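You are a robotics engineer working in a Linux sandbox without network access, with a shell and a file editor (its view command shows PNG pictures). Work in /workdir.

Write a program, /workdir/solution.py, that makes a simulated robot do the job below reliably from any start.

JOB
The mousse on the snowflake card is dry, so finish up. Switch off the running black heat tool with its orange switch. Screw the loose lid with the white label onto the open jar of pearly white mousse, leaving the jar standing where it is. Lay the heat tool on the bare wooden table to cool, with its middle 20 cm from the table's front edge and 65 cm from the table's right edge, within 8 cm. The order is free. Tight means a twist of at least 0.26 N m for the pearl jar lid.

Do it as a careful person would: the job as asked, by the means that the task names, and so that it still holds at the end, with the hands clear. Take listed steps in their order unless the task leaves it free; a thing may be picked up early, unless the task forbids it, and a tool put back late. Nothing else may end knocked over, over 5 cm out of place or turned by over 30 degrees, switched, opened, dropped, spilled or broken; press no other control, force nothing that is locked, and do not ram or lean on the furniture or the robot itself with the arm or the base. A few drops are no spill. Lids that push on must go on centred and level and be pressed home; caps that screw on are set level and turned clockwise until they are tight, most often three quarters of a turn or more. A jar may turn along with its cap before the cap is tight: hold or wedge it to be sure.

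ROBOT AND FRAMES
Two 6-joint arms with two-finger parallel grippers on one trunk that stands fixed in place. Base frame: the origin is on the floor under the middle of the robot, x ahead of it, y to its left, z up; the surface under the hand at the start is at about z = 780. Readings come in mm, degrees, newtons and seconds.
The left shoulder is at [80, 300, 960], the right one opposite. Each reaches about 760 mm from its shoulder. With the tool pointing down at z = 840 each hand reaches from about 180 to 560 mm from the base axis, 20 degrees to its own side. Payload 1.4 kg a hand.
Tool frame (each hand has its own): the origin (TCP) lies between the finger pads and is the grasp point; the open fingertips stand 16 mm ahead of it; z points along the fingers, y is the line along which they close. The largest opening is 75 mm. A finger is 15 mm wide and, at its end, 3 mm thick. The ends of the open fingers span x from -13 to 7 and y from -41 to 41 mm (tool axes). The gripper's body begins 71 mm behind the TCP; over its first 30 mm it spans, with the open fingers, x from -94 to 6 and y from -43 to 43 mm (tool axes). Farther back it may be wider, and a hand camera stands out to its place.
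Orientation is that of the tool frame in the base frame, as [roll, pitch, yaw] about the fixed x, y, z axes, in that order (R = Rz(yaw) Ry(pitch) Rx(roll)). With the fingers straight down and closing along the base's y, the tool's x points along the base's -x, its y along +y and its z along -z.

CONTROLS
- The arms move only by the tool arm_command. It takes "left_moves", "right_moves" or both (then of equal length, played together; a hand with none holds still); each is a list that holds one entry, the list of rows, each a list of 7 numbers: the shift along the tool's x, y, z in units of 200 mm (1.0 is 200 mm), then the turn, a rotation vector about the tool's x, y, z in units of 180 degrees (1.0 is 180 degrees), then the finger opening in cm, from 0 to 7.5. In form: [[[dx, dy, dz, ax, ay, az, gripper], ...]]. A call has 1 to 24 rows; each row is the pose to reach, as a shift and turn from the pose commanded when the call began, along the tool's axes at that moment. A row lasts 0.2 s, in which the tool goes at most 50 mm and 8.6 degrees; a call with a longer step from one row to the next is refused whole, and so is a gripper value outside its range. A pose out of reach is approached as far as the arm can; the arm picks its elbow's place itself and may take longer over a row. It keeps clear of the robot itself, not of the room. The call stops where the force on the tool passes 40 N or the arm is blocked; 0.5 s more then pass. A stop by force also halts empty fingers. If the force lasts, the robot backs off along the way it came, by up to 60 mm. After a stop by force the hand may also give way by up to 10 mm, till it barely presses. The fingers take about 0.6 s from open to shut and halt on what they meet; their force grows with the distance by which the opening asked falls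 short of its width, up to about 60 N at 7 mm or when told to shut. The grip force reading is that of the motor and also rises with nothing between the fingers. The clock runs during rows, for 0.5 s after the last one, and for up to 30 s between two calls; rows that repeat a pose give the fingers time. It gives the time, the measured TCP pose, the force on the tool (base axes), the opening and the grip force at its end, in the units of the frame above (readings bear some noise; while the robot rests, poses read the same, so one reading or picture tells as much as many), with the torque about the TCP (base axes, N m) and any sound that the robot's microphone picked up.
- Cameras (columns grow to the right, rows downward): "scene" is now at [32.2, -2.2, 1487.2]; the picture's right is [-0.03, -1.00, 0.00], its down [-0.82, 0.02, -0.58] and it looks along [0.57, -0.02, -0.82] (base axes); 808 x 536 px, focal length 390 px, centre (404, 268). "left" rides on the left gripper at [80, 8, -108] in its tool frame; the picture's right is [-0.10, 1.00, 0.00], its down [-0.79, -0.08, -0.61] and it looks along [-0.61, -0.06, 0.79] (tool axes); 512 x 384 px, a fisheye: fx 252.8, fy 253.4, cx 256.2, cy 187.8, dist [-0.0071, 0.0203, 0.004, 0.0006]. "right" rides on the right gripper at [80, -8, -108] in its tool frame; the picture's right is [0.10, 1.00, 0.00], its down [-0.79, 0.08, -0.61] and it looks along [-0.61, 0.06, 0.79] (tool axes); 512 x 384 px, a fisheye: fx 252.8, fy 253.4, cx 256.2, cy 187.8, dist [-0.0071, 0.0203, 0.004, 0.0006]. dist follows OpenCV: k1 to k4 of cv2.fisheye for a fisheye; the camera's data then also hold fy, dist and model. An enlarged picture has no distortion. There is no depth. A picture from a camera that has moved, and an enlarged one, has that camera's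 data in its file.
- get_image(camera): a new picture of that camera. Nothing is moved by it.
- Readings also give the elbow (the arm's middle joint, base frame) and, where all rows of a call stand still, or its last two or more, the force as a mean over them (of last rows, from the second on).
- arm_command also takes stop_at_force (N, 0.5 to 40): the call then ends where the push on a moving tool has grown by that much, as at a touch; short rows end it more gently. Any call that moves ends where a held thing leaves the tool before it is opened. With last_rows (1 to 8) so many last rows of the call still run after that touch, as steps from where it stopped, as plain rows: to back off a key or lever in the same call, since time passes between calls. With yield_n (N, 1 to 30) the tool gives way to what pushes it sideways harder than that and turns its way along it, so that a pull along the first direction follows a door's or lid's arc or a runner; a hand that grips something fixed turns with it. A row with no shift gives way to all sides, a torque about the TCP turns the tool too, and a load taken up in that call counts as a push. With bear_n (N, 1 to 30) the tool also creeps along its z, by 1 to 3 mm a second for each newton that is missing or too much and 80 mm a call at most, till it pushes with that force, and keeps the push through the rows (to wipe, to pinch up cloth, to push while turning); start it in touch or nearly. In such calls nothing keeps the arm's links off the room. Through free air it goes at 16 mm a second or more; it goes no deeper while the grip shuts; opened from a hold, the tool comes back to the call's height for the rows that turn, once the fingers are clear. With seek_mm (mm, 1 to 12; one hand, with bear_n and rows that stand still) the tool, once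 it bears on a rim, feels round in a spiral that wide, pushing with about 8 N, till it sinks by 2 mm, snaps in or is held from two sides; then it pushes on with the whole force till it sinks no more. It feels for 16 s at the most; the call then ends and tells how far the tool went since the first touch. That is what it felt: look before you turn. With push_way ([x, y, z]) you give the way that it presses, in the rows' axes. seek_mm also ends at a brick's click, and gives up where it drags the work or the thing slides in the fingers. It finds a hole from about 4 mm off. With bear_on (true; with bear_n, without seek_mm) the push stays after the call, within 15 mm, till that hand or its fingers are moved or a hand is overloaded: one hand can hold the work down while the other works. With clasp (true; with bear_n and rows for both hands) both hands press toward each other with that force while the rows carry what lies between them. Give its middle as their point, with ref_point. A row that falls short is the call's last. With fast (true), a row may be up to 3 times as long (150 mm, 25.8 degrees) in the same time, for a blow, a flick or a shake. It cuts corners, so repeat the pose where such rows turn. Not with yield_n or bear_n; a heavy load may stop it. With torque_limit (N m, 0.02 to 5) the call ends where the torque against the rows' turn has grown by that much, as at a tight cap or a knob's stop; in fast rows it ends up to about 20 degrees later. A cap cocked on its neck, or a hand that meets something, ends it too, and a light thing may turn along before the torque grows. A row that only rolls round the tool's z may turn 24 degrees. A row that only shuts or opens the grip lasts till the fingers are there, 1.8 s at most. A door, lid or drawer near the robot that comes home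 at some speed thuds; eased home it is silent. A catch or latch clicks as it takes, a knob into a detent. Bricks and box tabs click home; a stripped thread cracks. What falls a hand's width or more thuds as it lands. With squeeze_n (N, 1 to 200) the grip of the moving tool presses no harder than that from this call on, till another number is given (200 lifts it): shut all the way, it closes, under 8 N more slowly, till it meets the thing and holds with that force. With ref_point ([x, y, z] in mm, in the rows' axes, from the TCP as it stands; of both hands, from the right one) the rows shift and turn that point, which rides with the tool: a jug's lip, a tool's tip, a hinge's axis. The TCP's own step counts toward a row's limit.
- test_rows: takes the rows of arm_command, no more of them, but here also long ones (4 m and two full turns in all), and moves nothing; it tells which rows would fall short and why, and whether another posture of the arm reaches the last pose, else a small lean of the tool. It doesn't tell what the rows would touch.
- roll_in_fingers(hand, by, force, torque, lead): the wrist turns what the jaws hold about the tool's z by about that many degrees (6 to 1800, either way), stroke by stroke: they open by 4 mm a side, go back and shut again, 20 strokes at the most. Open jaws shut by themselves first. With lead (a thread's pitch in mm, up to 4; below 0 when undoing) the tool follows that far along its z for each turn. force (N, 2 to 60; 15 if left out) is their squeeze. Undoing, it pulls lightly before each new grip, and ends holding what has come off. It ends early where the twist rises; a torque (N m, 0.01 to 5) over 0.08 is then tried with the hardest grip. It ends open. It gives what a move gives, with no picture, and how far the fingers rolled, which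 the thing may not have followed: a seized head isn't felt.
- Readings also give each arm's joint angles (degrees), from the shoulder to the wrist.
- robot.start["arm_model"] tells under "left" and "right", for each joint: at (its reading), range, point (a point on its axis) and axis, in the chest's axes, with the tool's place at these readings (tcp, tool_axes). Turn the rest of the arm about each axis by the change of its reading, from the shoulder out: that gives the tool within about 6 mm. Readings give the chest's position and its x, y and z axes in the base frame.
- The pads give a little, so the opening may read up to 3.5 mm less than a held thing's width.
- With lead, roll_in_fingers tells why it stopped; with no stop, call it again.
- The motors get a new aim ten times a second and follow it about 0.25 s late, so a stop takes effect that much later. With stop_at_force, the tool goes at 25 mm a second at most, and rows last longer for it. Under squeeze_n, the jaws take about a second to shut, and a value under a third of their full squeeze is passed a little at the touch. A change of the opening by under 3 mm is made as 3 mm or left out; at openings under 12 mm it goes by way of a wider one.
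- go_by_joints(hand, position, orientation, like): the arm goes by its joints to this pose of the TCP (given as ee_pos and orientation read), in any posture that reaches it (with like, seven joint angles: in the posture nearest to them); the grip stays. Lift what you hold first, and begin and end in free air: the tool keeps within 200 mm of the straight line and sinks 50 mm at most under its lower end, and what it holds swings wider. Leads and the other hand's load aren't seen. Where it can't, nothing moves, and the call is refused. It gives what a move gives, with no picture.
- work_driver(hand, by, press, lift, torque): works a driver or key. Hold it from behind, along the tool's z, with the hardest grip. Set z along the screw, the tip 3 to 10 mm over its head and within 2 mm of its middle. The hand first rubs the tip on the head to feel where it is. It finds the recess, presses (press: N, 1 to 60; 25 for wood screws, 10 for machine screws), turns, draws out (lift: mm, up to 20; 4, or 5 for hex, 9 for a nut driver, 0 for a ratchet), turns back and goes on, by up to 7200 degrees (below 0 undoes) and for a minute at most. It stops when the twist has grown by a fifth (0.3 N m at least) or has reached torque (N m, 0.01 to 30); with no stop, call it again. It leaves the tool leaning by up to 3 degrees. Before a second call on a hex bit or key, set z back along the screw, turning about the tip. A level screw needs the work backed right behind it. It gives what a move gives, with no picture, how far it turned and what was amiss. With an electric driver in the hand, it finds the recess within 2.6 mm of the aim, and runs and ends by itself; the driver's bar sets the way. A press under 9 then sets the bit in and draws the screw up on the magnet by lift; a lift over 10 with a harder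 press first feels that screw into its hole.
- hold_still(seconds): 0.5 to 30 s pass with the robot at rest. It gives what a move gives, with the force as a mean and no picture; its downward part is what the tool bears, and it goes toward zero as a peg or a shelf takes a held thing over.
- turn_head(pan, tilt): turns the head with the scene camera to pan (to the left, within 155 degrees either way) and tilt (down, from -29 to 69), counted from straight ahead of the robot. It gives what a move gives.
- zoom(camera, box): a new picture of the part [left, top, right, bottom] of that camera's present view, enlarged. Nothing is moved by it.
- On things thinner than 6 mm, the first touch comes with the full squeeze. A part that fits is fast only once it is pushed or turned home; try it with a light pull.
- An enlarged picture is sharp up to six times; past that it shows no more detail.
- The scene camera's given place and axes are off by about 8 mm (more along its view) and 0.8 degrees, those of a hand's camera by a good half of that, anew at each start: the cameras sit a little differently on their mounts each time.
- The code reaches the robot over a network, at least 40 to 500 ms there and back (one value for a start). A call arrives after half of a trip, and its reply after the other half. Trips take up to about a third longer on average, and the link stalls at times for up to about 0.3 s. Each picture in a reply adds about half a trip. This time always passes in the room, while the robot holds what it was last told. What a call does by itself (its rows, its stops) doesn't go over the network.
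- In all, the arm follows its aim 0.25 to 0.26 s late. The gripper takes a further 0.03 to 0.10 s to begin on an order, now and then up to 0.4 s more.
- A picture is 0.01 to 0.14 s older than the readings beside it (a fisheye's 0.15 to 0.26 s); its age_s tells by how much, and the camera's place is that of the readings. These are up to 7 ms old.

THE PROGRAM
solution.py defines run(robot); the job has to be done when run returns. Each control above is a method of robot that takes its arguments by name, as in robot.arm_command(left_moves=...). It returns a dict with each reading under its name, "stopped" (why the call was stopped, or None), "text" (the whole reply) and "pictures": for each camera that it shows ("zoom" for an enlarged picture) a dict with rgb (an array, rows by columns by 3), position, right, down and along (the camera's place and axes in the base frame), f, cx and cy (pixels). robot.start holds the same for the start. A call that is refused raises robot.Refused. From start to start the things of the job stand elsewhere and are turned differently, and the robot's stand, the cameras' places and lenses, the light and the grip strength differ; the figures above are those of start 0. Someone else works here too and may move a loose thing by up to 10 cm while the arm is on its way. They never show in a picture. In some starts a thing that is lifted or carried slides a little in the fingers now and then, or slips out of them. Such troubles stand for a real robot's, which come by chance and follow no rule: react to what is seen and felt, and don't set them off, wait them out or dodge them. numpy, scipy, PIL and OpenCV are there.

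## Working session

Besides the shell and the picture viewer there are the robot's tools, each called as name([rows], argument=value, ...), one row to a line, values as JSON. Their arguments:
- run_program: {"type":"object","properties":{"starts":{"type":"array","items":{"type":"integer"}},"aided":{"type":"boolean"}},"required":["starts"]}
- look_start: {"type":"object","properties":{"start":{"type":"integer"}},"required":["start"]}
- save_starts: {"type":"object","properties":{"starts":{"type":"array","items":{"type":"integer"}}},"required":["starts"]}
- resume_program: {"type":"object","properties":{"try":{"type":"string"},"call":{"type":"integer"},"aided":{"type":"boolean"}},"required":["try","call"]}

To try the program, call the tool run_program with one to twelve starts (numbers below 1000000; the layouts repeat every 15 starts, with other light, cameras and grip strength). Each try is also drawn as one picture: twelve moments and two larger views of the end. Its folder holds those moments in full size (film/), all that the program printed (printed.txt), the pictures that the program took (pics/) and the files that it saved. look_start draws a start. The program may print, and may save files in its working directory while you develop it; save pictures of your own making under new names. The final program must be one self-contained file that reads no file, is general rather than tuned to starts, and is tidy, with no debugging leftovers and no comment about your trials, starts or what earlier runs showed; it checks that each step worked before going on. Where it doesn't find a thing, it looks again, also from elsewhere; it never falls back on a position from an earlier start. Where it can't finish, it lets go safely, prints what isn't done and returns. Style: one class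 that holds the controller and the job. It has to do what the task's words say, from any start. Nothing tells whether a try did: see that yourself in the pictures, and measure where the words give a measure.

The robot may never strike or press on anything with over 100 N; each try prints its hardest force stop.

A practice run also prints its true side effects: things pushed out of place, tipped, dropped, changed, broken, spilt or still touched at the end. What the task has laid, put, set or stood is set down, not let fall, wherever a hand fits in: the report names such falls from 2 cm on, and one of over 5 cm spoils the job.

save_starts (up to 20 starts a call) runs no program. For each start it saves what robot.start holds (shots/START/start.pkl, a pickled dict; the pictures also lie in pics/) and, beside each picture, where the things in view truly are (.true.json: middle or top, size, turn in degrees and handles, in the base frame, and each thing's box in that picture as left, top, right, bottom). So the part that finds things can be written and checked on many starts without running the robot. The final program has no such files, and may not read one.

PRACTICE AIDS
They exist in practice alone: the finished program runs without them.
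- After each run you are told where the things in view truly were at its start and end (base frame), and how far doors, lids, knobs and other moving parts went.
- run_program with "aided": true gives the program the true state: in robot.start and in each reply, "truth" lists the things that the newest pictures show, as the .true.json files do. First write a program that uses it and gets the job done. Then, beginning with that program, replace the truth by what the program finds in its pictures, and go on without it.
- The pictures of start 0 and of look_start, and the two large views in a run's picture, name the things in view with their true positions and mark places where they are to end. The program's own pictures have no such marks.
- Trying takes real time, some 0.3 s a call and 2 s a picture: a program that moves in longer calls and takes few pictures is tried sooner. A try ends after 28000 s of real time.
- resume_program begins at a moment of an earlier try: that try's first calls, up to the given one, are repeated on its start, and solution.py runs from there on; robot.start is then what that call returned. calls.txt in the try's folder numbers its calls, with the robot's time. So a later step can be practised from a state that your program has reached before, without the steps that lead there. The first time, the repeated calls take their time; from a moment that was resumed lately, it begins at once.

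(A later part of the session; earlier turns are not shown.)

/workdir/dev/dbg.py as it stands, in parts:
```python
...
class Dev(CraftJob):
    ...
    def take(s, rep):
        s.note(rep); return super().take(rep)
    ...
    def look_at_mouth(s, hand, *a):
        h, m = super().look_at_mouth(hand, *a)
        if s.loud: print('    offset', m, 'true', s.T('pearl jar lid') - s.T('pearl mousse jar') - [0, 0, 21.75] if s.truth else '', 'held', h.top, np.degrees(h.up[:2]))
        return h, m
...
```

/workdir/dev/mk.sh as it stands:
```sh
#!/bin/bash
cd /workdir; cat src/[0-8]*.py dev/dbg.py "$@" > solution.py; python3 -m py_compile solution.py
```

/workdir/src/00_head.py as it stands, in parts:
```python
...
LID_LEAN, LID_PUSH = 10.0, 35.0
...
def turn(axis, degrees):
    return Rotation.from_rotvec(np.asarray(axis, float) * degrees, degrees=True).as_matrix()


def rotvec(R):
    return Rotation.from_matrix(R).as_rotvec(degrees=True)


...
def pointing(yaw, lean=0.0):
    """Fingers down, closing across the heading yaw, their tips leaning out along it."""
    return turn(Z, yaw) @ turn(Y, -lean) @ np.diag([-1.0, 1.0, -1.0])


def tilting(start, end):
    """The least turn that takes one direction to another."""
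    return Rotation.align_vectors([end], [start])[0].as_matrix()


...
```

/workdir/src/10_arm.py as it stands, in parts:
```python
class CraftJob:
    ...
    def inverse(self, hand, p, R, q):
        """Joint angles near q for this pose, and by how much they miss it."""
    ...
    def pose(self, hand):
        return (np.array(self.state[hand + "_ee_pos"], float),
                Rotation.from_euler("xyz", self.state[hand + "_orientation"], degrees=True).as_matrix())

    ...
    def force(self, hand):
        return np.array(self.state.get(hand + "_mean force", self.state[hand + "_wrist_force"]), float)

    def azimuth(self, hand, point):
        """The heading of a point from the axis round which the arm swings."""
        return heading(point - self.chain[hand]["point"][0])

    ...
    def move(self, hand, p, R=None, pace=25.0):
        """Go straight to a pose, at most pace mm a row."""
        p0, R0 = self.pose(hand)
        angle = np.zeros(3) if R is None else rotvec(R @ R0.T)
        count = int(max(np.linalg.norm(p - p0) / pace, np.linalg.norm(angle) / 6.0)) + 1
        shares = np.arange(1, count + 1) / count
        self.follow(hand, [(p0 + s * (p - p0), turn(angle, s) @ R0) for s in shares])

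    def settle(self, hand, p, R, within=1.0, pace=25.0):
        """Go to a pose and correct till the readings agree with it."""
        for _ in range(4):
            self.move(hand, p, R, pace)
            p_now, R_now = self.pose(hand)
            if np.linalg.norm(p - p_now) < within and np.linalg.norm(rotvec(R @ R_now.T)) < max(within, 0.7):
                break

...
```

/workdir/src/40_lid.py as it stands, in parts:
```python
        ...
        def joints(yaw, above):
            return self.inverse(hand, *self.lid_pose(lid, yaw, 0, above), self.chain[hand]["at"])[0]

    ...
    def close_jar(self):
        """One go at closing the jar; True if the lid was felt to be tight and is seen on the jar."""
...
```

run_program(starts=[0], aided=true)

```text
start 0: the program ran to its end; ended at 317 s after 412 calls; force stops 0; side effects: none; picture: runs/024_start0/film.png
truly, at the start (base frame, mm): heat tool switch middle [567.0, -103.0, 841.0], turned to 14.0 degrees (shut 0.0, open 14.0); pearl mousse jar middle [322.0, 6.0, 795.0], turned 79.0 degrees; heat tool middle [591.0, -78.0, 813.0], turned 45.0 degrees; craft table middle [652.0, 0.0, 390.0], turned -90.0 degrees; pearl jar lid middle [390.0, 160.0, 787.0], turned -90.0 degrees; craft spatula middle [350.0, 404.0, 786.0], turned -90.0 degrees; plain teal card middle [545.0, 385.0, 780.0], its own corners [[486.0, 451.0, 780.0], [496.0, 311.0, 780.0], [604.0, 319.0, 780.0], [594.0, 459.0, 780.0]], 100% lying open; heat tool cord middle [605.0, -409.0, 788.0]; right tape strip middle [633.0, -132.0, 789.0], turned -90.0 degrees; wire stand middle [632.0, -102.0, 813.0], turned to 0.0 degrees (shut 0.0, open 65.0); white card middle [680.0, 390.0, 780.0], its own corners [[632.0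, 464.0, 780.0], [620.0, 325.0, 780.0], [728.0, 316.0, 780.0], [740.0, 455.0, 780.0]], 100% lying open; snowflake stencil middle [627.0, -57.0, 787.0], turned -84.0 degrees; left tape strip middle [593.0, 4.0, 789.0], turned -90.0 degrees; heat tool plug middle [630.0, -575.0, 828.0], turned -90.0 degrees; teal snowflake card middle [662.0, 46.0, 787.0], its own corners [[575.0, 62.0, 787.0], [668.0, -43.0, 788.0], [748.0, 29.0, 787.0], [656.0, 134.0, 787.0]], 100% lying open; far tape strip middle [713.0, -35.0, 789.0], turned -90.0 degrees
truly, at the end (base frame, mm): heat tool switch middle [567.0, -103.0, 841.0], turned to 14.0 degrees (shut 0.0, open 14.0); pearl mousse jar middle [322.0, 8.0, 795.0], turned 48.0 degrees; heat tool middle [591.0, -78.0, 813.0], turned 45.0 degrees; craft table middle [652.0, 0.0, 390.0], turned -90.0 degrees; craft spatula middle [350.0, 404.0, 786.0], turned -90.0 degrees; heat tool cord middle [605.0, -409.0, 788.0]; plain teal card middle [545.0, 385.0, 780.0], its own corners [[486.0, 451.0, 780.0], [496.0, 311.0, 780.0], [604.0, 319.0, 780.0], [594.0, 459.0, 780.0]], 100% lying open; right tape strip middle [633.0, -132.0, 789.0], turned -90.0 degrees; wire stand middle [632.0, -102.0, 813.0], turned to 0.0 degrees (shut 0.0, open 65.0); pearl jar lid middle [322.0, 8.0, 806.0], turned -48.0 degrees; snowflake stencil middle [627.0, -57.0, 787.0], turned -84.0 degrees; heat tool plug middle [630.0, -575.0, 828.0], turned -90.0 degrees; left tape strip middle [593.0, 4.0, 789.0], turned -90.0 degrees; far tape strip middle [713.0, -35.0, 789.0], turned -90.0 degrees; glass craft mat middle [683.0, -9.0, 783.0], turned -90.0 degrees; white card middle [680.0, 390.0, 780.0], its own corners [[632.0, 464.0, 780.0], [620.0, 325.0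, 780.0], [728.0, 316.0, 780.0], [740.0, 455.0, 780.0]], 100% lying open
truly, parts that move: heat tool switch turns from 0 (shut) to 14 (open) degrees: 14 at the start, 14 to 14 on the way, 14 at the end; wire stand turns from 0 (shut) to 65 (open) degrees: 0 at the start, 0 to 0 on the way, 0 at the end
   sunk to [-0.4 -0.1 -8.4]
   yaws left [56.] 15
   yaws left [56.] 15
   yaws left [-4.] 11
   yaws left [-20.] 10
   yaws left [56.] 15
The result True 0.27
```

```bash
cd /workdir && sed -e 's/^.*bear l t/t/' -e 's/ w 7[0-9.]*//' runs/024_start0/log.txt | cut -c1-170
```

```text
    lid [390.1 156.4 792.1] [-0.2  1.3] rel [ 43.5 -12.7  80.4]
    lid [390.7 157.6 792.9] [-0.2  1.4] rel [23.   0.6 26.3]
    lid [391.  158.1 792.8] [-0.3  1.4] rel [21.3  1.   1.7]
grip l t 20.2 [388.6 159.2 798.6] F [ 1.2 -0.6 -0.3] T [1. 2. 1.] tz 0.01 lid [390, 162, 787] -91.0 0 jar [322, 6, 795] 79.0 0 
    lid [390.1 158.8 793.1] [-0.3  1.4] rel [-0.5 -0.1  5.6]
    offset [ 61.4 -18.   15.5] true [ 61.  -16.   15.2] held [-0.6 -0.   5.5] [-9.7  0.2]
    offset [ 46.7 -26.4  18.3] true [ 47.  -25.   18.2] held [-0.7 -0.1  5.4] [-9.7  0.3]
    offset [ 1.8  0.  26. ] true [ 1.   1.  26.2] held [-0.5 -0.   5.7] [-9.9  0.2]
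    offset [ 0.1 -2.1 27.6] true [-1.  -2.  28.2] held [-0.7 -0.2  5.6] [-9.8  0.2]
    offset [ 0.5 -1.7 27.8] true [ 0.  -1.  28.2] held [-0.5 -0.1  5.7] [-9.9  0.2]
    offset [ 2.4 -2.  29. ] true [ 2.  -2.  29.2] held [-0.6 -0.2  5.6] [-9.8  0.2]
    offset [-0.8  1.6 26.1] true [-2.   2.  26.2] held [-0.7 -0.1  5.6] [-9.8  0.2]
t 51.9 [318.    1.  821.9] F [ 1.7 -1.3  8.3] T [-10.  17.   1.] tz 0.04 lid [321, 6, 810] -114.0 1 jar [321, 6, 795] 80.0 1 
        up [0.5 1.2] dq [ 0.1  0.   0.2 -0.1 -0.1 -0.1] tau model [ -9. 298. 157.   1.   6.   2.] read [ 19. 336. 258.  47.  18.  -6.]
   sunk to [-0.4 -0.1 -8.4]
t 54.3 [317.5  -1.3 821.2] F [ 1.9 -2.1 10.5] T [ 9. 11. 10.] tz 0.11 lid [321, 4, 809] -138.0 0 jar [321, 4, 795] 71.0 0 
        up [0.7 1.7] dq [  0.9   0.1   0.   -1.   -4.4 -22.8] tau model [ -9. 357. 237.   4.   4. -18.] read [ 12. 421. 327.  57.   3. -11.]
t 56.0 [318.4  -1.4 822.2] F [ 1.8 -2.1  1.6] T [10. 10.  3.] tz 0.04 lid [321, 4, 809] -138.0 0 jar [321, 4, 795] 71.0 0 
        up [0.5 2. ] dq [-0.1 -0.2  0.1 -0.2 -0.   0.1] tau model [ 14.  31. -16.   3.   0.  -2.] read [  5.  83. 120.  54.   0.  -3.]
grip l t 57.1 [317.1  -0.3 820.2] F [ 1.2 -0.9  0.4] T [ 2.  5. -1.] tz -0.0 lid [321, 4, 809] -138.0 0 jar [321, 4, 795] 71.0 0 
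    lid [319.   -2.7 816.7] [0.5 1.8] rel [ 30.6 -20.1  66.9]
   yaws left [56.] 15
    lid [317.   -1.  817.2] [0.7 1.9] rel [24.1  0.7 27.5]
    lid [316.8  -0.5 817. ] [0.8 1.8] rel [20.8 -0.3  3.3]
grip l t 91.8 [315.1  -2.9 823.5] F [-0.7  1.6 -0.1] T [-5.  5.  1.] tz 0.01 lid [320, 4, 809] -138.0 0 jar [320, 4, 795] 71.0 0 
    lid [315.8  -1.9 817. ] [0.8 1.9] rel [-0.3  0.1  6.6]
t 94.5 [311.7  -1.1 818. ] F [-1.5  4.  25.2] T [-57. -53.   2.] tz 0.13 lid [320, 4, 809] -138.0 0 jar [320, 4, 795] 71.0 0 
        up [1.5 1. ] dq [0.2 0.8 0.1 0.3 0.1 0.1] tau model [  7. 972. 637.  -4.  33.  -2.] read [ 58. 958. 496. -22.  18.   4.]
t 96.4 [310.1   0.6 813.9] F [-0.8  3.  32.5] T [-38. -34.  11.] tz 0.19 lid [320, 4, 809] -152.0 0 jar [320, 4, 795] 71.0 0 
        up [1.8 0.4] dq [  0.    0.5   0.2  -2.6   0.4 -14. ] tau model [  31. 1261.  791.   -2.   39.  -22.] read [  63. 1212.  664.  -28.   35.   -4.]
t 98.4 [310.2   0.9 813.4] F [ 0.2  1.6 35.3] T [-15. -10.  10.] tz 0.13 lid [320, 4, 809] -166.0 0 jar [320, 4, 795] 71.0 0 
        up [1.6 0.3] dq [  0.1   0.    0.1  -2.6  -0.2 -13.9] tau model [  37. 1392.  847.    0.   40.  -21.] read [  55. 1308.  755.  -19.   43.   -6.]
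t 100.4 [310.5   1.2 813.1] F [ 0.8  0.8 36.2] T [-20. -15.  10.] tz 0.13 lid [320, 4, 809] -180.0 0 jar [320, 4, 795] 71.0 0 
        up [1.5 0.4] dq [  0.1  -0.    0.2  -2.6  -1.  -14.1] tau model [  44. 1394.  832.    4.   38.  -15.] read [  54. 1362.  818.   14.   41.  -11.]
t 102.9 [315.   -2.6 822.7] F [-1.   3.6  3. ] T [-16.   0.   1.] tz 0.04 lid [320, 4, 809] -180.0 0 jar [320, 4, 795] 71.0 0 
        up [0.5 1.4] dq [-0.1 -1.1 -0.6  0.3  0.1  0.2] tau model [ 11. 153.  90.  -4.  -2.  -4.] read [ 62.  80. -36. -68. -13.  12.]
grip l t 103.9 [313.   -4.2 822.7] F [-0.3  1.7  2.1] T [ 2.  2. -4.] tz -0.04 lid [320, 4, 809] -180.0 0 jar [320, 4, 795] 71.0 0 
    lid [318.5  -0.4 817. ] [0.7 1.8] rel [21.3  1.8 29.7]
   yaws left [56.] 15
    lid [315.5  -2.2 817. ] [0.6 1.9] rel [29.1  0.3 30.6]
    lid [315.2  -1.8 817. ] [0.7 1.9] rel [20.3  0.   1.9]
grip l t 120.6 [313.6  -2.9 823.3] F [-0.1  1.2  0.1] T [-4.  1. -3.] tz -0.03 lid [319, 5, 809] -180.0 0 jar [319, 5, 795] 71.0 0 
    lid [314.8  -1.1 817.3] [0.8 1.6] rel [-1.3  0.1  6.3]
t 123.3 [309.9  -0.6 817.4] F [-0.5  1.7 25.6] T [-35. -46.   2.] tz 0.11 lid [319, 5, 809] -180.0 0 jar [319, 5, 795] 71.0 0 
        up [1.4 0.8] dq [ 0.2  0.6  0.4 -0.   0.1  0.1] tau model [  5. 991. 590.   2.  32.  -1.] read [ 29. 982. 569.  16.  24.  -3.]
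t 125.2 [308.1   1.3 813.2] F [-1.2  2.1 32.1] T [-35. -41.  14.] tz 0.22 lid [319, 5, 809] 166.0 0 jar [319, 5, 795] 71.0 0 
        up [1.7 0.3] dq [ -0.    0.4   0.3  -2.7   0.3 -14.3] tau model [  31. 1248.  773.    3.   39.  -16.] read [  30. 1201.  671.  -14.   44.  -10.]
t 127.2 [308.1   1.5 812.4] F [-1.1  3.3 35.9] T [-59. -54.  16.] tz 0.27 lid [319, 5, 808] 152.0 0 jar [319, 5, 795] 71.0 0 
        up [1.6 0.2] dq [  0.1   0.1   0.1  -2.7  -0.2 -14.1] tau model [  30. 1377.  849.    4.   39.  -18.] read [  65. 1352.  746.  -10.   39.  -11.]
t 129.2 [308.3   1.6 812.3] F [-0.8  2.1 35.9] T [-27. -31.  14.] tz 0.19 lid [319, 5, 808] 148.0 0 jar [319, 5, 795] 71.0 0 
        up [1.5 0.3] dq [ 0.  -0.   0.1 -0.8 -0.2 -4. ] tau model [  38. 1375.  822.    4.   41.  -19.] read [  44. 1328.  749.  -20.   43.   -9.]
t 131.7 [313.1  -2.  821.8] F [ 1.5 -0.7  4.2] T [ -5. -10.  -7.] tz -0.06 lid [319, 5, 808] 148.0 0 jar [319, 5, 795] 71.0 0 
        up [0.4 1.5] dq [-0.2 -1.1 -0.6  0.1 -0.   0. ] tau model [ 23. 157.  79.  -2.   0.   1.] read [ 21. 189. 162.  50.  -7.  -0.]
grip l t 132.8 [311.9  -0.4 820. ] F [ 1.2 -0.1  2.2] T [ 6.  7. -2.] tz -0.03 lid [319, 6, 808] 148.0 0 jar [319, 6, 795] 71.0 0 
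    lid [316.6   1.9 817. ] [0.6 1.9] rel [21.5 -0.1 25.6]
   yaws left [-4.] 11
    lid [316.5   1.5 816.2] [0.6 1.7] rel [25.7 -0.9 27.7]
    lid [316.3   1.3 816.2] [0.6 1.7] rel [20.6 -0.9  1.6]
grip l t 149.9 [314.6   1.5 822.4] F [ 2.2 -2.7 -0.1] T [0. 0. 3.] tz 0.03 lid [318, 6, 808] 148.0 0 jar [318, 6, 795] 71.0 0 
    lid [317.    1.2 816.9] [0.6 1.7] rel [-1.4  0.1  5.8]
t 152.6 [310.4   3.3 817.1] F [ 0.3 -0.1 25.5] T [12. -4.  2.] tz -0.0 lid [318, 7, 808] 148.0 0 jar [318, 7, 795] 71.0 0 
        up [1.1 1. ] dq [ 0.3  0.5  0.5 -0.1  0.1  0. ] tau model [ -13. 1008.  579.   11.   22.   -1.] read [  7. 934. 572.   3.  23.  -3.]
t 154.5 [308.7   4.2 812.3] F [ 2.3 -1.4 32.9] T [17. -3.  8.] tz 0.05 lid [318, 7, 808] 134.0 0 jar [318, 7, 795] 71.0 0 
        up [1.3 0.7] dq [  0.5   0.6   0.4  -2.   -2.  -13.8] tau model [  12. 1247.  754.   18.   19.  -14.] read [  42. 1230.  804.   49.   10.  -11.]
t 156.5 [309.    4.4 811.8] F [ 2.1  0.2 35.7] T [-7.  9. 12.] tz 0.14 lid [318, 7, 808] 120.0 0 jar [318, 7, 795] 71.0 0 
        up [1.2 0.6] dq [  0.4   0.1  -0.   -1.   -2.1 -13.4] tau model [  28. 1368.  826.   12.    9.  -19.] read [  78. 1324.  826.   26.   11.  -12.]
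t 158.7 [309.7   4.3 811.7] F [ 1.7 -0.4 35.5] T [-4.  6.  7.] tz 0.08 lid [318, 7, 808] 106.0 0 jar [318, 7, 795] 71.0 0 
        up [1.1 0.8] dq [  0.4   0.   -0.   -0.5  -2.5 -13.5] tau model [  37. 1361.  808.   13.    4.  -15.] read [  46. 1323.  830.   32.    9.   -9.]
t 160.7 [310.1   4.  811.4] F [ 0.   1.4 35. ] T [-3.  7. 11.] tz 0.12 lid [318, 7, 808] 92.0 0 jar [318, 7, 795] 71.0 0 
        up [1.1 1.2] dq [  0.4   0.    0.    0.   -2.7 -13.6] tau model [  42. 1351.  782.   13.   -2.  -14.] read [  47. 1268.  729.  -27.    1.  -14.]
t 162.6 [310.4   3.6 811. ] F [ 0.4  0.8 34.7] T [8. 7. 8.] tz 0.09 lid [318, 7, 807] 77.0 0 jar [318, 7, 795] 71.0 0 
        up [1.2 1.5] dq [  0.3  -0.    0.1   0.6  -2.6 -13.7] tau model [  48. 1354.  768.   13.  -11.  -15.] read [  39. 1261.  743.  -15.  -11.  -12.]
t 164.6 [310.8   3.1 810.7] F [-0.3  2.  35.1] T [-6. 14.  9.] tz 0.12 lid [318, 7, 807] 63.0 0 jar [318, 7, 795] 71.0 0 
        up [1.3 1.8] dq [  0.3   0.1  -0.1   1.3  -2.3 -13.8] tau model [  55. 1348.  792.    8.  -19.  -15.] read [  51. 1264.  708.  -43.   -9.  -17.]
t 166.6 [310.9   2.6 811. ] F [ 1.6  1.8 34.5] T [15. 59.  9.] tz 0.22 lid [318, 7, 807] 49.0 0 jar [318, 7, 795] 71.0 0 
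        up [1.5 2.1] dq [  0.3  -0.1  -0.1   1.8  -1.9 -13.6] tau model [  62. 1365.  774.    6.  -26.  -21.] read [ 100. 1217.  702.  -53.  -14.  -21.]
t 168.6 [311.2   2.1 810.7] F [ 2.8  0.2 35.2] T [47. 84.  8.] tz 0.3 lid [318, 7, 807] 35.0 0 jar [318, 6, 795] 71.0 0 
        up [1.8 2.4] dq [  0.1   0.1  -0.2   2.2  -1.6 -14.1] tau model [  83. 1357.  789.    3.  -28.  -17.] read [  96. 1233.  749.  -45.  -16.  -22.]
t 170.6 [311.1   1.9 810.6] F [ 2.8 -0.2 35.8] T [54. 84.  7.] tz 0.3 lid [318, 6, 807] 31.0 0 jar [318, 6, 795] 71.0 0 
        up [1.8 2.5] dq [ 0.1  0.  -0.   0.7 -0.3 -4. ] tau model [  73. 1350.  787.    1.  -36.  -20.] read [  85. 1255.  769.  -43.  -17.  -21.]
t 172.5 [311.1   1.6 810.7] F [ 3.1 -0.6 35.3] T [60. 83.  1.] tz 0.25 lid [318, 6, 807] 27.0 0 jar [318, 6, 795] 71.0 0 
        up [1.9 2.5] dq [ 0.   0.  -0.1  0.7 -0.3 -3.9] tau model [  75. 1328.  783.   -0.  -36.  -21.] read [  77. 1244.  775.  -34.  -20.  -14.]
t 174.5 [311.    1.4 810.4] F [ 2.1  0.7 34.5] T [59. 83.  5.] tz 0.29 lid [318, 6, 807] 23.0 0 jar [318, 6, 795] 70.0 0 
        up [2.  2.6] dq [ 0.   0.1 -0.   0.7 -0.2 -4. ] tau model [  77. 1314.  769.    0.  -36.  -19.] read [  86. 1191.  699.  -72.  -21.  -24.]
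t 176.5 [310.9   1.2 810.4] F [ 2.1  0.  35. ] T [66. 78.  1.] tz 0.25 lid [318, 6, 807] 19.0 0 jar [318, 6, 795] 70.0 0 
        up [1.9 2.6] dq [ 0.1 -0.   0.   0.7 -0.1 -4.2] tau model [  75. 1337.  766.   -0.  -39.  -17.] read [  64. 1214.  726.  -61.  -22.  -18.]
t 178.4 [310.8   1.  810.3] F [ 2.6  0.2 34.9] T [64. 78.  1.] tz 0.24 lid [318, 6, 807] 15.0 0 jar [318, 6, 795] 70.0 0 
        up [2.1 2.6] dq [ 0.   0.1 -0.2  0.9 -0.1 -4.2] tau model [  77. 1313.  800.   -6.  -38.  -18.] read [  83. 1215.  731.  -57.  -29.  -17.]
t 180.8 [316.2  -1.9 819.5] F [1.4 0.5 4. ] T [-1. 19. -6.] tz -0.03 lid [318, 6, 807] 15.0 0 jar [318, 6, 795] 70.0 0 
        up [0.8 3.3] dq [-0.1 -1.  -0.7  0.2  0.5  0.5] tau model [ 17. 134. 104.  -7.  -8.   6.] read [ 50. 149. 102.   5. -11.   6.]
grip l t 181.9 [315.   -1.  816.1] F [ 1.9 -0.2  1.9] T [ 5.  2. -4.] tz -0.03 lid [317, 6, 807] 15.0 0 jar [317, 6, 795] 70.0 0 
    lid [315.4  -0.3 814.2] [0.5 1.7] rel [ 31.1 -20.   70.3]
   yaws left [-20.] 10
    lid [316.4   1.7 814.5] [0.6 1.7] rel [26.7  3.1 30.9]
    lid [315.4   1.1 815.1] [0.6 1.8] rel [21.6 -0.8  2.2]
grip l t 219.8 [314.1   2.2 820.1] F [ 2.8 -2.4  0. ] T [4. 5. 1.] tz 0.01 lid [317, 8, 807] 14.0 0 jar [317, 8, 795] 69.0 0 
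    lid [315.    1.7 815.1] [0.4 1.9] rel [-0.1 -0.   5.1]
t 222.4 [312.    4.8 814.8] F [-0.7  0.7 26.1] T [ -5. -15.   2.] tz 0.02 lid [317, 8, 807] 14.0 0 jar [317, 8, 795] 69.0 0 
        up [1.1 1.2] dq [-0.   0.7  0.1  0.1 -0.  -0. ] tau model [ 34. 966. 617.  -9.  19.   1.] read [ -1. 957. 548. -18.  23.  -2.]
t 224.5 [310.1   5.5 810.3] F [-1.1  0.5 32.9] T [  4. -18.  11.] tz 0.09 lid [317, 8, 807] 10.0 0 jar [317, 8, 795] 69.0 0 
        up [1.7 0.7] dq [ 0.2  0.7 -0.  -0.3 -0.8 -4.2] tau model [  30. 1199.  779.   -9.   20.  -10.] read [  -8. 1199.  679.  -35.   26.  -12.]
t 226.4 [309.7   4.8 809.8] F [-1.   1.6 35.6] T [ -6. -15.   7.] tz 0.06 lid [317, 8, 807] -5.0 0 jar [317, 8, 795] 69.0 0 
        up [1.7 0.6] dq [  0.7   0.2  -0.2  -0.6  -2.2 -13.8] tau model [  23. 1329.  835.  -11.    5.   -8.] read [  16. 1293.  713.  -51.   13.   -7.]
t 228.4 [309.9   4.5 809.6] F [-0.8  1.2 35.5] T [  0. -26.  29.] tz 0.25 lid [317, 8, 806] -18.0 0 jar [317, 8, 795] 69.0 0 
        up [1.8 0.7] dq [  0.5   0.   -0.   -0.2  -2.3 -12.8] tau model [  52. 1329.  814.   -8.   -8.  -25.] read [  34. 1296.  725.  -39.  -12.  -29.]
t 230.4 [309.8   4.3 809.5] F [-2.4  2.3 35.2] T [ -6. -35.  34.] tz 0.29 lid [317, 8, 806] -21.0 0 jar [317, 8, 795] 69.0 0 
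        up [1.9 0.7] dq [ 0.1  0.1 -0.1  0.2 -0.5 -2.8] tau model [  54. 1313.  815.   -9.  -13.  -34.] read [  22. 1269.  662.  -74.  -11.  -36.]
t 232.3 [309.8   4.1 809.5] F [-1.3  1.4 35.7] T [ -9. -32.  44.] tz 0.39 lid [317, 8, 806] -24.0 0 jar [317, 8, 795] 69.0 0 
        up [1.9 0.6] dq [ 0.1  0.1 -0.1  0.2 -0.4 -2.4] tau model [  52. 1313.  816.   -9.  -18.  -40.] read [  41. 1310.  724.  -41.  -14.  -46.]
t 234.3 [310.1   4.4 809.5] F [-1.   0.5 34.2] T [  0. -24.  39.] tz 0.35 lid [317, 8, 806] -26.0 0 jar [317, 8, 795] 67.0 0 
        up [2.1 0.3] dq [ 0.1  0.3 -0.5  0.6 -0.3 -2.4] tau model [  59. 1268.  855.  -16.  -22.  -41.] read [  20. 1255.  707.  -37.   -9.  -43.]
t 236.3 [310.3   4.8 809.4] F [-2.4  1.9 34.8] T [ -4. -38.  39.] tz 0.33 lid [317, 9, 806] -29.0 0 jar [317, 9, 795] 65.0 0 
        up [2.2 0.1] dq [ 0.1  0.1 -0.2  0.3 -0.4 -2.8] tau model [  55. 1319.  829.  -10.  -23.  -34.] read [  17. 1259.  659.  -75.  -19.  -43.]
t 238.3 [310.3   5.1 809.5] F [-0.  -0.8 35.6] T [  1. -31.  41.] tz 0.36 lid [318, 9, 806] -31.0 0 jar [318, 9, 795] 63.0 0 
        up [ 2.2 -0. ] dq [ 0.1 -0.  -0.   0.2 -0.3 -2.4] tau model [  53. 1345.  815.   -6.  -26.  -41.] read [  20. 1334.  799.    3.  -20.  -42.]
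t 240.6 [315.5   2.2 818.6] F [0.7 0.2 4.1] T [ 4. -4. -9.] tz -0.1 lid [318, 9, 806] -31.0 0 jar [318, 9, 795] 63.0 0 
        up [1.  0.8] dq [-0.2 -1.  -0.7  0.3  0.5  1. ] tau model [ 18. 138.  98.  -6.  -3.  16.] read [ 17. 155.  99.   5. -15.  12.]
grip l t 242.1 [315.9   2.3 819.1] F [ 1.2 -1.3  0.3] T [ 1.  3. -1.] tz -0.01 lid [318, 9, 806] -31.0 0 jar [318, 9, 795] 63.0 0 
    lid [316.3   2.5 814. ] [0.5 1.6] rel [ 33.1 -23.   66. ]
   yaws left [56.] 15
    lid [313.3   2.6 814.7] [0.6 2. ] rel [26.3  1.7 30.1]
    lid [314.3   3.8 815.1] [0.6 2. ] rel [20.   0.3  2.9]
grip l t 279.5 [314.2   1.8 820.5] F [-0.8  1.5  0.2] T [ 0.  5. -2.] tz -0.03 lid [318, 8, 806] -30.0 0 jar [318, 8, 795] 64.0 0 
    lid [314.2   1.5 814.5] [0.7 2. ] rel [ 1.1 -0.1  5.9]
t 282.1 [311.    4.6 813.8] F [-2.5  3.2 26. ] T [-54. -60.   2.] tz 0.13 lid [318, 8, 806] -30.0 0 jar [318, 8, 795] 64.0 0 
        up [1.6 0.9] dq [ 0.1  1.   0.1  0.3  0.1 -0. ] tau model [ 21. 933. 632.  -1.  39.  -0.] read [  8. 974. 506. -20.  37.   5.]
t 284.1 [310.3   5.2 811.1] F [-0.1 -1.2 33.8] T [  7. -11.  42.] tz 0.42 lid [319, 8, 806] -33.0 0 jar [319, 8, 795] 62.0 0 
        up [1.7 0.7] dq [ 0.   0.4  0.1 -0.6  0.2 -2.9] tau model [  33. 1253.  772.   -0.   50.  -39.] read [   9. 1253.  769.   15.   69.  -43.]
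t 286.1 [310.6   5.1 810.8] F [-0.3 -0.  35.4] T [  4. -16.  43.] tz 0.44 lid [320, 8, 806] -35.0 0 jar [320, 8, 795] 59.0 0 
        up [1.7 0.6] dq [-0.   0.2 -0.2 -0.3  0.1 -2.7] tau model [  41. 1313.  827.   -5.   52.  -43.] read [  35. 1303.  773.   -5.   59.  -41.]
t 288.0 [311.2   5.4 810.7] F [-1.4  1.2 35.1] T [  1. -21.  39.] tz 0.41 lid [320, 8, 806] -38.0 0 jar [320, 8, 795] 57.0 0 
        up [1.6 0.5] dq [-0.   0.  -0.1 -0.5  0.2 -2.7] tau model [  44. 1322.  802.   -4.   50.  -42.] read [  28. 1275.  714.  -38.   55.  -31.]
t 290.0 [311.6   5.3 810.7] F [-0.2  0.2 34.9] T [ -4. -16.  40.] tz 0.42 lid [320, 8, 806] -40.0 0 jar [320, 8, 795] 55.0 0 
        up [1.6 0.4] dq [-0.   0.1 -0.2 -0.3  0.  -2.5] tau model [  39. 1308.  823.   -7.   52.  -46.] read [  38. 1290.  763.   -3.   58.  -39.]
t 292.0 [312.2   5.2 810.7] F [-0.5 -0.1 35.9] T [  6. -15.  38.] tz 0.39 lid [321, 8, 806] -43.0 0 jar [321, 8, 795] 52.0 0 
        up [1.6 0.4] dq [-0.   0.1 -0.1 -0.4  0.  -2.5] tau model [  42. 1320.  813.   -5.   51.  -45.] read [  20. 1320.  778.  -10.   61.  -36.]
t 294.0 [312.4   5.2 810.8] F [-2.   1.6 34.1] T [ -3. -19.  40.] tz 0.42 lid [321, 8, 806] -45.0 0 jar [321, 8, 795] 50.0 0 
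        up [1.5 0.4] dq [-0.  -0.  -0.  -0.4  0.  -2.6] tau model [  37. 1310.  785.   -5.   50.  -44.] read [  23. 1228.  664.  -56.   58.  -29.]
t 296.0 [312.9   5.2 810.7] F [-0.1 -0.5 35.6] T [ 7. -7. 41.] tz 0.4 lid [322, 8, 806] -48.0 0 jar [322, 8, 795] 48.0 0 
        up [1.5 0.4] dq [-0.   0.1 -0.1 -0.5 -0.  -2.6] tau model [  42. 1328.  807.   -5.   51.  -43.] read [  27. 1313.  786.   -2.   63.  -41.]
t 297.9 [313.3   5.4 810.7] F [-1.1  0.3 35. ] T [ 11. -12.  44.] tz 0.43 lid [322, 8, 806] -50.0 0 jar [322, 8, 795] 45.0 0 
        up [1.5 0.4] dq [-0.   0.1 -0.1 -0.3 -0.  -2.7] tau model [  42. 1310.  808.   -7.   50.  -42.] read [  20. 1273.  728.  -33.   57.  -38.]
t 300.3 [317.6   0.8 820.1] F [-2.1  3.4  3.2] T [ -6. -14. -10.] tz -0.08 lid [322, 7, 806] -48.0 0 jar [322, 7, 795] 47.0 0 
        up [0.6 1.5] dq [-0.  -0.9 -0.8  0.7 -0.   2.1] tau model [  4. 129. 121.  -4.   2.  11.] read [ 14.  80. -53. -80. -13.  25.]
grip l t 301.8 [318.6   1.1 820.4] F [ 1.3 -1.4  0.2] T [1. 1. 1.] tz 0.01 lid [322, 7, 806] -48.0 0 jar [322, 7, 795] 47.0 0 
The result True
```

```bash
cd /workdir && cat > dev/e14.py <<'E'
class Stop(Exception): pass
class P(Dev):
    def centre_lid(s, hand, held, level, yaw, seat):
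        s.loud = False
        R = pointing(yaw, LID_LEAN); R = tilting(R @ held.up, level) @ R
        for w in (turn(Z, yaw) @ [55.0, 0.0, 18.0], turn(Z, yaw) @ [55.0, 0.0, 18.0], 27 * Z):
            s.settle(hand, seat + w, R, within=2, pace=12); p = s.pose(hand)[0]
            held, off = s.look_at_mouth(hand, held, level, p - seat); seat = p - off
        fr = turn(Z, s.azimuth(hand, seat))
        def probe(tag, h):
            p, Rn = s.pose(hand); _, off = s.look_at_mouth(hand, held, level, p - seat)
            print(f'{tag:8s} res', (p - seat - h * Z) @ fr, 'rot', rotvec(Rn @ R.T) @ fr, 'seat', (p - off - seat) @ fr, 'lid res', (p + Rn @ held.top - seat - h * Z - R @ held.top) @ fr)
        for tag, d in (('above', [0,0,14]), ('above', [0,0,14]), ('below', [0,0,-14]), ('out', [10,0,0]), ('in', [-10,0,0]), ('left', [0,10,0]), ('right', [0,-10,0]), ('above', [0,0,14]), ('ab+left', [0,5,14]), ('ab+left', [0,5,14])):
            s.move(hand, seat + 27 * Z + fr @ d, R, pace=12); s.move(hand, seat + 27 * Z, R, pace=5); probe(tag, 27)
        s.move(hand, seat + 60 * Z, R, pace=12)
        for h in (45, 35, 27, 22):
            s.move(hand, seat + h * Z, R, pace=5); probe(f'down{h}', h)
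        raise Stop
def run(robot):
    j = P(robot); j.loud = False
    try: j.close_jar()
    except Stop: pass
E
dev/mk.sh dev/e14.py
```

```text
(no output)
```

run_program(starts=[0,2])

```text
start 0: the program crashed; ended at 78 s after 74 calls; force stops 0; side effects: pearl jar/cap is still touched; picture: runs/025_start0/film.png
truly, at the start (base frame, mm): heat tool switch middle [567.0, -103.0, 841.0], turned to 14.0 degrees (shut 0.0, open 14.0); pearl mousse jar middle [322.0, 6.0, 795.0], turned 79.0 degrees; heat tool middle [591.0, -78.0, 813.0], turned 45.0 degrees; craft table middle [652.0, 0.0, 390.0], turned -90.0 degrees; pearl jar lid middle [390.0, 160.0, 787.0], turned -90.0 degrees; craft spatula middle [350.0, 404.0, 786.0], turned -90.0 degrees; plain teal card middle [545.0, 385.0, 780.0], its own corners [[486.0, 451.0, 780.0], [496.0, 311.0, 780.0], [604.0, 319.0, 780.0], [594.0, 459.0, 780.0]], 100% lying open; heat tool cord middle [605.0, -409.0, 788.0]; right tape strip middle [633.0, -132.0, 789.0], turned -90.0 degrees; wire stand middle [632.0, -102.0, 813.0], turned to 0.0 degrees (shut 0.0, open 65.0); white card middle [680.0, 390.0, 780.0], its own corners [[632.0, 464.0, 780.0], [620.0, 325.0, 780.0], [728.0, 316.0, 780.0], [740.0, 455.0, 780.0]], 100% lying open; snowflake stencil middle [627.0, -57.0, 787.0], turned -84.0 degrees; left tape strip middle [593.0, 4.0, 789.0], turned -90.0 degrees; heat tool plug middle [630.0, -575.0, 828.0], turned -90.0 degrees; teal snowflake card middle [662.0, 46.0, 787.0], its own corners [[575.0, 62.0, 787.0], [668.0, -43.0, 788.0], [748.0, 29.0, 787.0], [656.0, 134.0, 787.0]], 100% lying open; far tape strip middle [713.0, -35.0, 789.0], turned -90.0 degrees
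truly, at the end (base frame, mm): heat tool switch middle [567.0, -103.0, 841.0], turned to 14.0 degrees (shut 0.0, open 14.0); pearl mousse jar middle [322.0, 6.0, 795.0], turned 79.0 degrees; heat tool middle [591.0, -78.0, 813.0], turned 45.0 degrees; craft table middle [652.0, 0.0, 390.0], turned -90.0 degrees; pearl jar lid middle [387.0, 161.0, 837.0], turned -92.0 degrees; heat tool cord middle [605.0, -409.0, 788.0]; left tape strip middle [593.0, 4.0, 789.0], turned -90.0 degrees; plain teal card middle [545.0, 385.0, 780.0], its own corners [[486.0, 451.0, 780.0], [496.0, 311.0, 780.0], [604.0, 319.0, 780.0], [594.0, 459.0, 780.0]], 100% lying open; craft spatula middle [350.0, 404.0, 786.0], turned -90.0 degrees; right tape strip middle [633.0, -132.0, 789.0], turned -90.0 degrees; teal snowflake card middle [662.0, 46.0, 787.0], its own corners [[575.0, 62.0, 787.0], [668.0, -43.0, 788.0], [748.0, 29.0, 787.0], [656.0, 134.0, 787.0]], 100% lying open; wire stand middle [632.0, -102.0, 813.0], turned to 0.0 degrees (shut 0.0, open 65.0); snowflake stencil middle [627.0, -57.0, 787.0], turned -84.0 degrees; glass craft mat middle [683.0, -9.0, 783.0], turned -90.0 degrees; heat tool plug middle [630.0, -575.0, 828.0], turned -90.0 degrees; white card middle [680.0, 390.0, 780.0], its own corners [[632.0, 464.0, 780.0], [620.0, 325.0, 780.0], [728.0, 316.0, 780.0], [740.0, 455.0, 780.0]], 100% lying open
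truly, parts that move: heat tool switch turns from 0 (shut) to 14 (open) degrees: 14 at the start, 14 to 14 on the way, 14 at the end; wire stand turns from 0 (shut) to 65 (open) degrees: 0 at the start, 0 to 0 on the way, 0 at the end
1.2 2.7]
above    res [ 1.  -0.2  3.3] rot [ 0.  -0.3 -0. ] seat [-0.1 -0.2 -0. ] lid res [ 1.  -0.2  3.3]
below    res [-2.2 -0.9 -4.9] rot [-0.1  0.5 -0.1] seat [ 0.8 -0.4 -0. ] lid res [-2.3 -0.9 -4.9]
out      res [-0.1 -1.5  0.8] rot [-0.1  0.1 -0. ] seat [ 0.6 -0.7 -0. ] lid res [-0.1 -1.5  0.8]
in       res [-0.1 -0.9  1.3] rot [-0.1 -0.2 -0.2] seat [ 0.2 -0.1  0. ] lid res [-0.1 -0.9  1.3]
left     res [ 0.3  0.1 -0.3] rot [-0.1 -0.  -0.2] seat [ 0.  -0.3 -0. ] lid res [ 0.3  0.1 -0.3]
right    res [ 0.2 -0.4  0.2] rot [0.1 0.1 0.3] seat [0.4 1.  0.1] lid res [ 0.2 -0.4  0.2]
above    res [ 0.3 -0.1  1.2] rot [-0.  -0.2 -0.2] seat [ 0.3  0.6 -0.1] lid res [ 0.3 -0.1  1.2]
ab+left  res [0.  2.2 3.1] rot [-0.1 -0.  -0.2] seat [-0.  -0.8  0.1] lid res [0.  2.2 3.1]
ab+left  res [ 1.4 -0.9  2.7] rot [-0.1 -0.5 -0.1] seat [ 0.1 -1.1 -0.1] lid res [ 1.4 -0.9  2.7]
down45   res [ 0.6 -0.6  3.4] rot [-0.  -0.2  0.1] seat [ 0.7 -0.9 -0.1] lid res [ 0.7 -0.6  3.4]
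down35   res [-0.9  0.5 -0.8] rot [ 0.1 -0.2 -0. ] seat [ 0.1  0.  -0. ] lid res [-0.8  0.6 -0.8]
down27   res [-1.6 -1.2 -1.8] rot [-0.1  0.2 -0. ] seat [ 0.  -0.9  0.1] lid res [-1.6 -1.2 -1.8]
Traceback (most recent call last):
  File "solution.py", line 1180, in run
    try: j.close_jar()
         ~~~~~~~~~~~^^
  File "solution.py", line 1062, in close_jar
    self.set_lid_on(lid)
    ~~~~~~~~~~~~~~~^^^^^
  File "solution.py", line 971, in set_lid_on
    held, seat = self.centre_lid(hand, held, level, yaw + swung, seat)
                 ~~~~~~~~~~~~~~~^^^^^^^^^^^^^^^^^^^^^^^^^^^^^^^^^^^^^^
  File "solution.py", line 1176, in centre_lid
    s.move(hand, seat + h * Z, R, pace=5); probe(f'down{h}', h)
                                           ~~~~~^^^^^^^^^^^^^^^
  File "solution.py", line 1170, in probe
    p, Rn = s.pose(hand); _, off = s.look_at_mouth(hand, held, level, p - seat)
                                   ~~~~~~~~~~~~~~~^^^^^^^^^^^^^^^^^^^^^^^^^^^^^
  File "solution.py", line 1148, in look_at_mouth
    h, m = super().look_at_mouth(hand, *a)
           ~~~~~~~~~~~~~~~~~~~~~^^^^^^^^^^
  File "solution.py", line 913, in look_at_mouth
    raise Mishap("the hand's camera doesn't show the lid over the jar")
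<run_path>.Mishap: the hand's camera doesn't show the lid over the jar

start 2: the program ran to its end; ended at 74 s after 74 calls; force stops 0; side effects: pearl jar/cap is still touched; picture: runs/025_start2/film.png
truly, at the start (base frame, mm): heat tool switch middle [617.0, -153.0, 841.0], turned to 14.0 degrees (shut 0.0, open 14.0); pearl mousse jar middle [420.0, -60.0, 795.0], turned 141.0 degrees; heat tool middle [641.0, -128.0, 813.0], turned 45.0 degrees; craft table middle [702.0, -50.0, 390.0], turned -90.0 degrees; craft spatula middle [400.0, 354.0, 786.0], turned -90.0 degrees; pearl jar lid middle [440.0, 110.0, 787.0], turned -90.0 degrees; plain teal card middle [595.0, 335.0, 780.0], its own corners [[536.0, 401.0, 780.0], [546.0, 261.0, 780.0], [654.0, 269.0, 780.0], [644.0, 409.0, 780.0]], 100% lying open; heat tool cord middle [655.0, -459.0, 788.0]; right tape strip middle [683.0, -182.0, 789.0], turned -90.0 degrees; wire stand middle [682.0, -152.0, 813.0], turned to 0.0 degrees (shut 0.0, open 65.0); white card middle [730.0, 340.0, 780.0], its own corners [[682.0, 414.0, 780.0], [670.0, 275.0, 780.0], [778.0, 266.0, 780.0], [790.0, 405.0, 780.0]], 100% lying open; snowflake stencil middle [677.0, -107.0, 787.0], turned -84.0 degrees; left tape strip middle [643.0, -46.0, 789.0], turned -90.0 degrees; glass craft mat middle [733.0, -59.0, 783.0], turned -90.0 degrees; heat tool plug middle [680.0, -625.0, 828.0], turned -90.0 degrees; far tape strip middle [763.0, -85.0, 789.0], turned -90.0 degrees
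truly, at the end (base frame, mm): heat tool switch middle [617.0, -153.0, 841.0], turned to 14.0 degrees (shut 0.0, open 14.0); pearl mousse jar middle [420.0, -60.0, 795.0], turned 141.0 degrees; heat tool middle [641.0, -128.0, 813.0], turned 45.0 degrees; craft table middle [702.0, -50.0, 390.0], turned -90.0 degrees; pearl jar lid middle [414.0, -53.0, 836.0], turned -108.0 degrees; left tape strip middle [643.0, -46.0, 789.0], turned -90.0 degrees; snowflake stencil middle [677.0, -107.0, 787.0], turned -84.0 degrees; wire stand middle [682.0, -152.0, 813.0], turned to 0.0 degrees (shut 0.0, open 65.0); right tape strip middle [683.0, -182.0, 789.0], turned -90.0 degrees; teal snowflake card middle [712.0, -4.0, 787.0], its own corners [[625.0, 12.0, 787.0], [718.0, -93.0, 788.0], [798.0, -21.0, 787.0], [706.0, 84.0, 787.0]], 100% lying open; heat tool cord middle [655.0, -459.0, 788.0]; glass craft mat middle [733.0, -59.0, 783.0], turned -90.0 degrees; heat tool plug middle [680.0, -625.0, 828.0], turned -90.0 degrees; plain teal card middle [595.0, 335.0, 780.0], its own corners [[536.0, 401.0, 780.0], [546.0, 261.0, 780.0], [654.0, 269.0, 780.0], [644.0, 409.0, 780.0]], 100% lying open; craft spatula middle [400.0, 354.0, 786.0], turned -90.0 degrees
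truly, parts that move: heat tool switch turns from 0 (shut) to 14 (open) degrees: 14 at the start, 14 to 14 on the way, 14 at the end; wire stand turns from 0 (shut) to 65 (open) degrees: 0 at the start, 0 to 0 on the way, 0 at the end
above    res [-6.7 -0.9 -3.6] rot [-0.2  2.2  0.4] seat [-0.5  3.6  0. ] lid res [-7.  -0.9 -3.6]
above    res [-21.5  -1.  -13.6] rot [-0.4  5.3  0.1] seat [-2.  -1.7 -0.1] lid res [-22.1  -1.  -13.6]
below    res [0.5 0.3 2.1] rot [ 0.2 -0.   0. ] seat [-1.2 -1.9 -0.1] lid res [0.5 0.3 2.1]
out      res [ 0.7 -0.4 -4.7] rot [-0.1  0.4  0.2] seat [ 0.4 -0.5 -0. ] lid res [ 0.7 -0.4 -4.7]
in       res [1.8 0.8 5.6] rot [ 0.  -0.7 -0.1] seat [-0.8 -0.2 -0.1] lid res [1.9 0.8 5.6]
left     res [1.2 1.1 6.1] rot [ 0.1 -0.4 -0. ] seat [ 0.1 -2.  -0. ] lid res [1.2 1.1 6.1]
right    res [ 2.8 -0.8  7.4] rot [ 0.  -0.8 -0.1] seat [-0.1  0.7 -0.1] lid res [ 2.8 -0.8  7.4]
above    res [-2.2 -1.3  0.1] rot [-0.1  0.7  0.2] seat [ 2.7  4.7 -0.1] lid res [-2.3 -1.3  0.1]
ab+left  res [-12.2  -0.9  -1. ] rot [-0.3  2.8  0. ] seat [-2.3  4.8 -0.1] lid res [-12.5  -0.9  -1. ]
ab+left  res [-5.9  1.2 -3.4] rot [-0.1  1.5  0.1] seat [-0.2  5.3 -0. ] lid res [-6.1  1.2 -3.4]
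down45   res [-2.8 -0.   7.7] rot [-0.1 -0.7  0.2] seat [-2.6 -1.5 -0.2] lid res [-2.7 -0.   7.7]
down35   res [-3.7 -0.5  5. ] rot [ 0.1  0.5 -0.2] seat [-1.5 -1.9 -0.1] lid res [-3.7 -0.5  5. ]
down27   res [-1.6  1.   2.7] rot [-0.   0.9  0.3] seat [-0.1  0.2 -0. ] lid res [-1.7  1.   2.7]
down22   res [-10.8  -1.5  -4.8] rot [-0.2  2.5 -0.1] seat [-2.7 -5.5 -0. ] lid res [-11.1  -1.5  -4.8]
```

```bash
cd /workdir && cut -c1-200 runs/025_start2/calls.txt | sed -n '20,50p'; cat runs/025_start0/printed.txt | head -3
```

```text
20 20.2 s arm_command
21 20.3 s zoom
22 22.7 s arm_command
23 25.7 s arm_command
24 26.7 s arm_command
25 27.7 s arm_command
26 28.7 s arm_command
27 28.8 s zoom
28 30.5 s arm_command
29 31.6 s arm_command
30 32.6 s arm_command
31 33.6 s arm_command
32 33.7 s zoom
33 35.8 s arm_command
34 36.8 s arm_command
35 36.9 s zoom
36 38.3 s arm_command
37 40.1 s arm_command
38 40.2 s zoom
39 41.6 s arm_command
40 43.7 s arm_command
41 43.8 s zoom
42 45.1 s arm_command
43 46.5 s arm_command
44 46.6 s zoom
45 47.8 s arm_command
46 48.8 s arm_command
47 48.9 s zoom
48 50.1 s arm_command
49 51.5 s arm_command
50 51.6 s zoom
above    res [1.4 1.1 2.7] rot [0.3 0.  0.1] seat [-0.   0.4 -0.1] lid res [1.4 1.2 2.7]
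above    res [ 1.  -0.2  3.3] rot [ 0.  -0.3 -0. ] seat [-0.1 -0.2 -0. ] lid res [ 1.  -0.2  3.3]
below    res [-2.2 -0.9 -4.9] rot [-0.1  0.5 -0.1] seat [ 0.8 -0.4 -0. ] lid res [-2.3 -0.9 -4.9]
```

View /workdir/runs/025_start2/film.png

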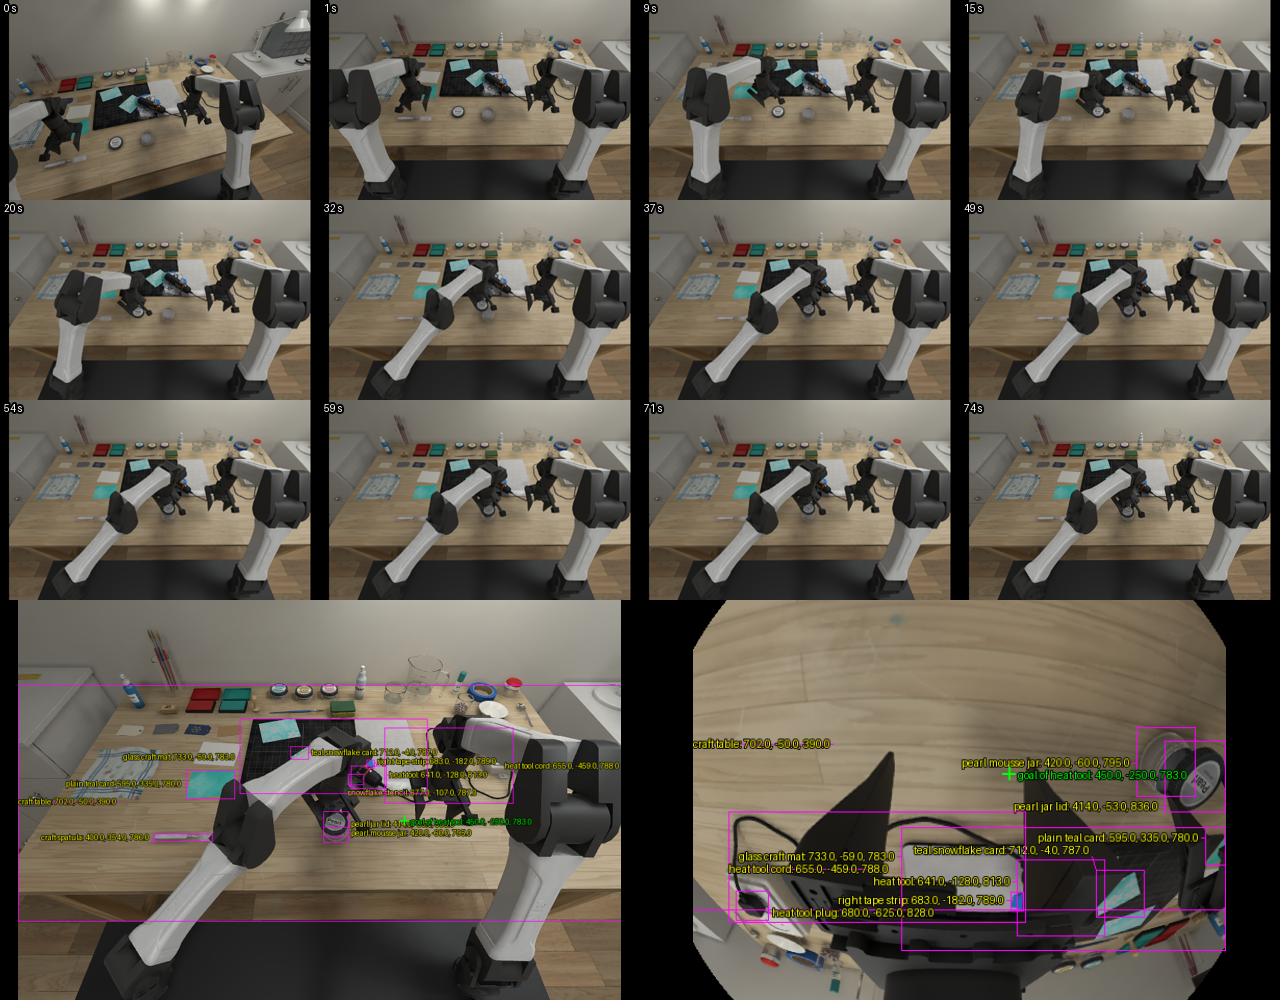

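```bash
cd /workdir && cat > dev/e15.py <<'E'
def run(robot):
    j = Dev(robot); h = 'left'; j.grip[h] = 0
    p, R = j.pose(h); print(j.joints(h))
    for k in range(2):
        for d, pace in ((14, 12), (0, 5)):
            j.move(h, p + d * Z, R, pace=pace); want = j.inverse(h, p + d * Z, R, j.joints(h))[0]
            print(d, j.pose(h)[0] - p, j.joints(h) - want, 'F', j.force(h), [l[:150] for l in j.state['text'].splitlines() if 'reach' in l or 'short' in l])
        for n in range(3):
            j.take(robot.hold_still(seconds=0.5)); print('     ', j.pose(h)[0] - p, j.joints(h) - want)
E
dev/mk.sh dev/e15.py
```

```text
(no output)
```

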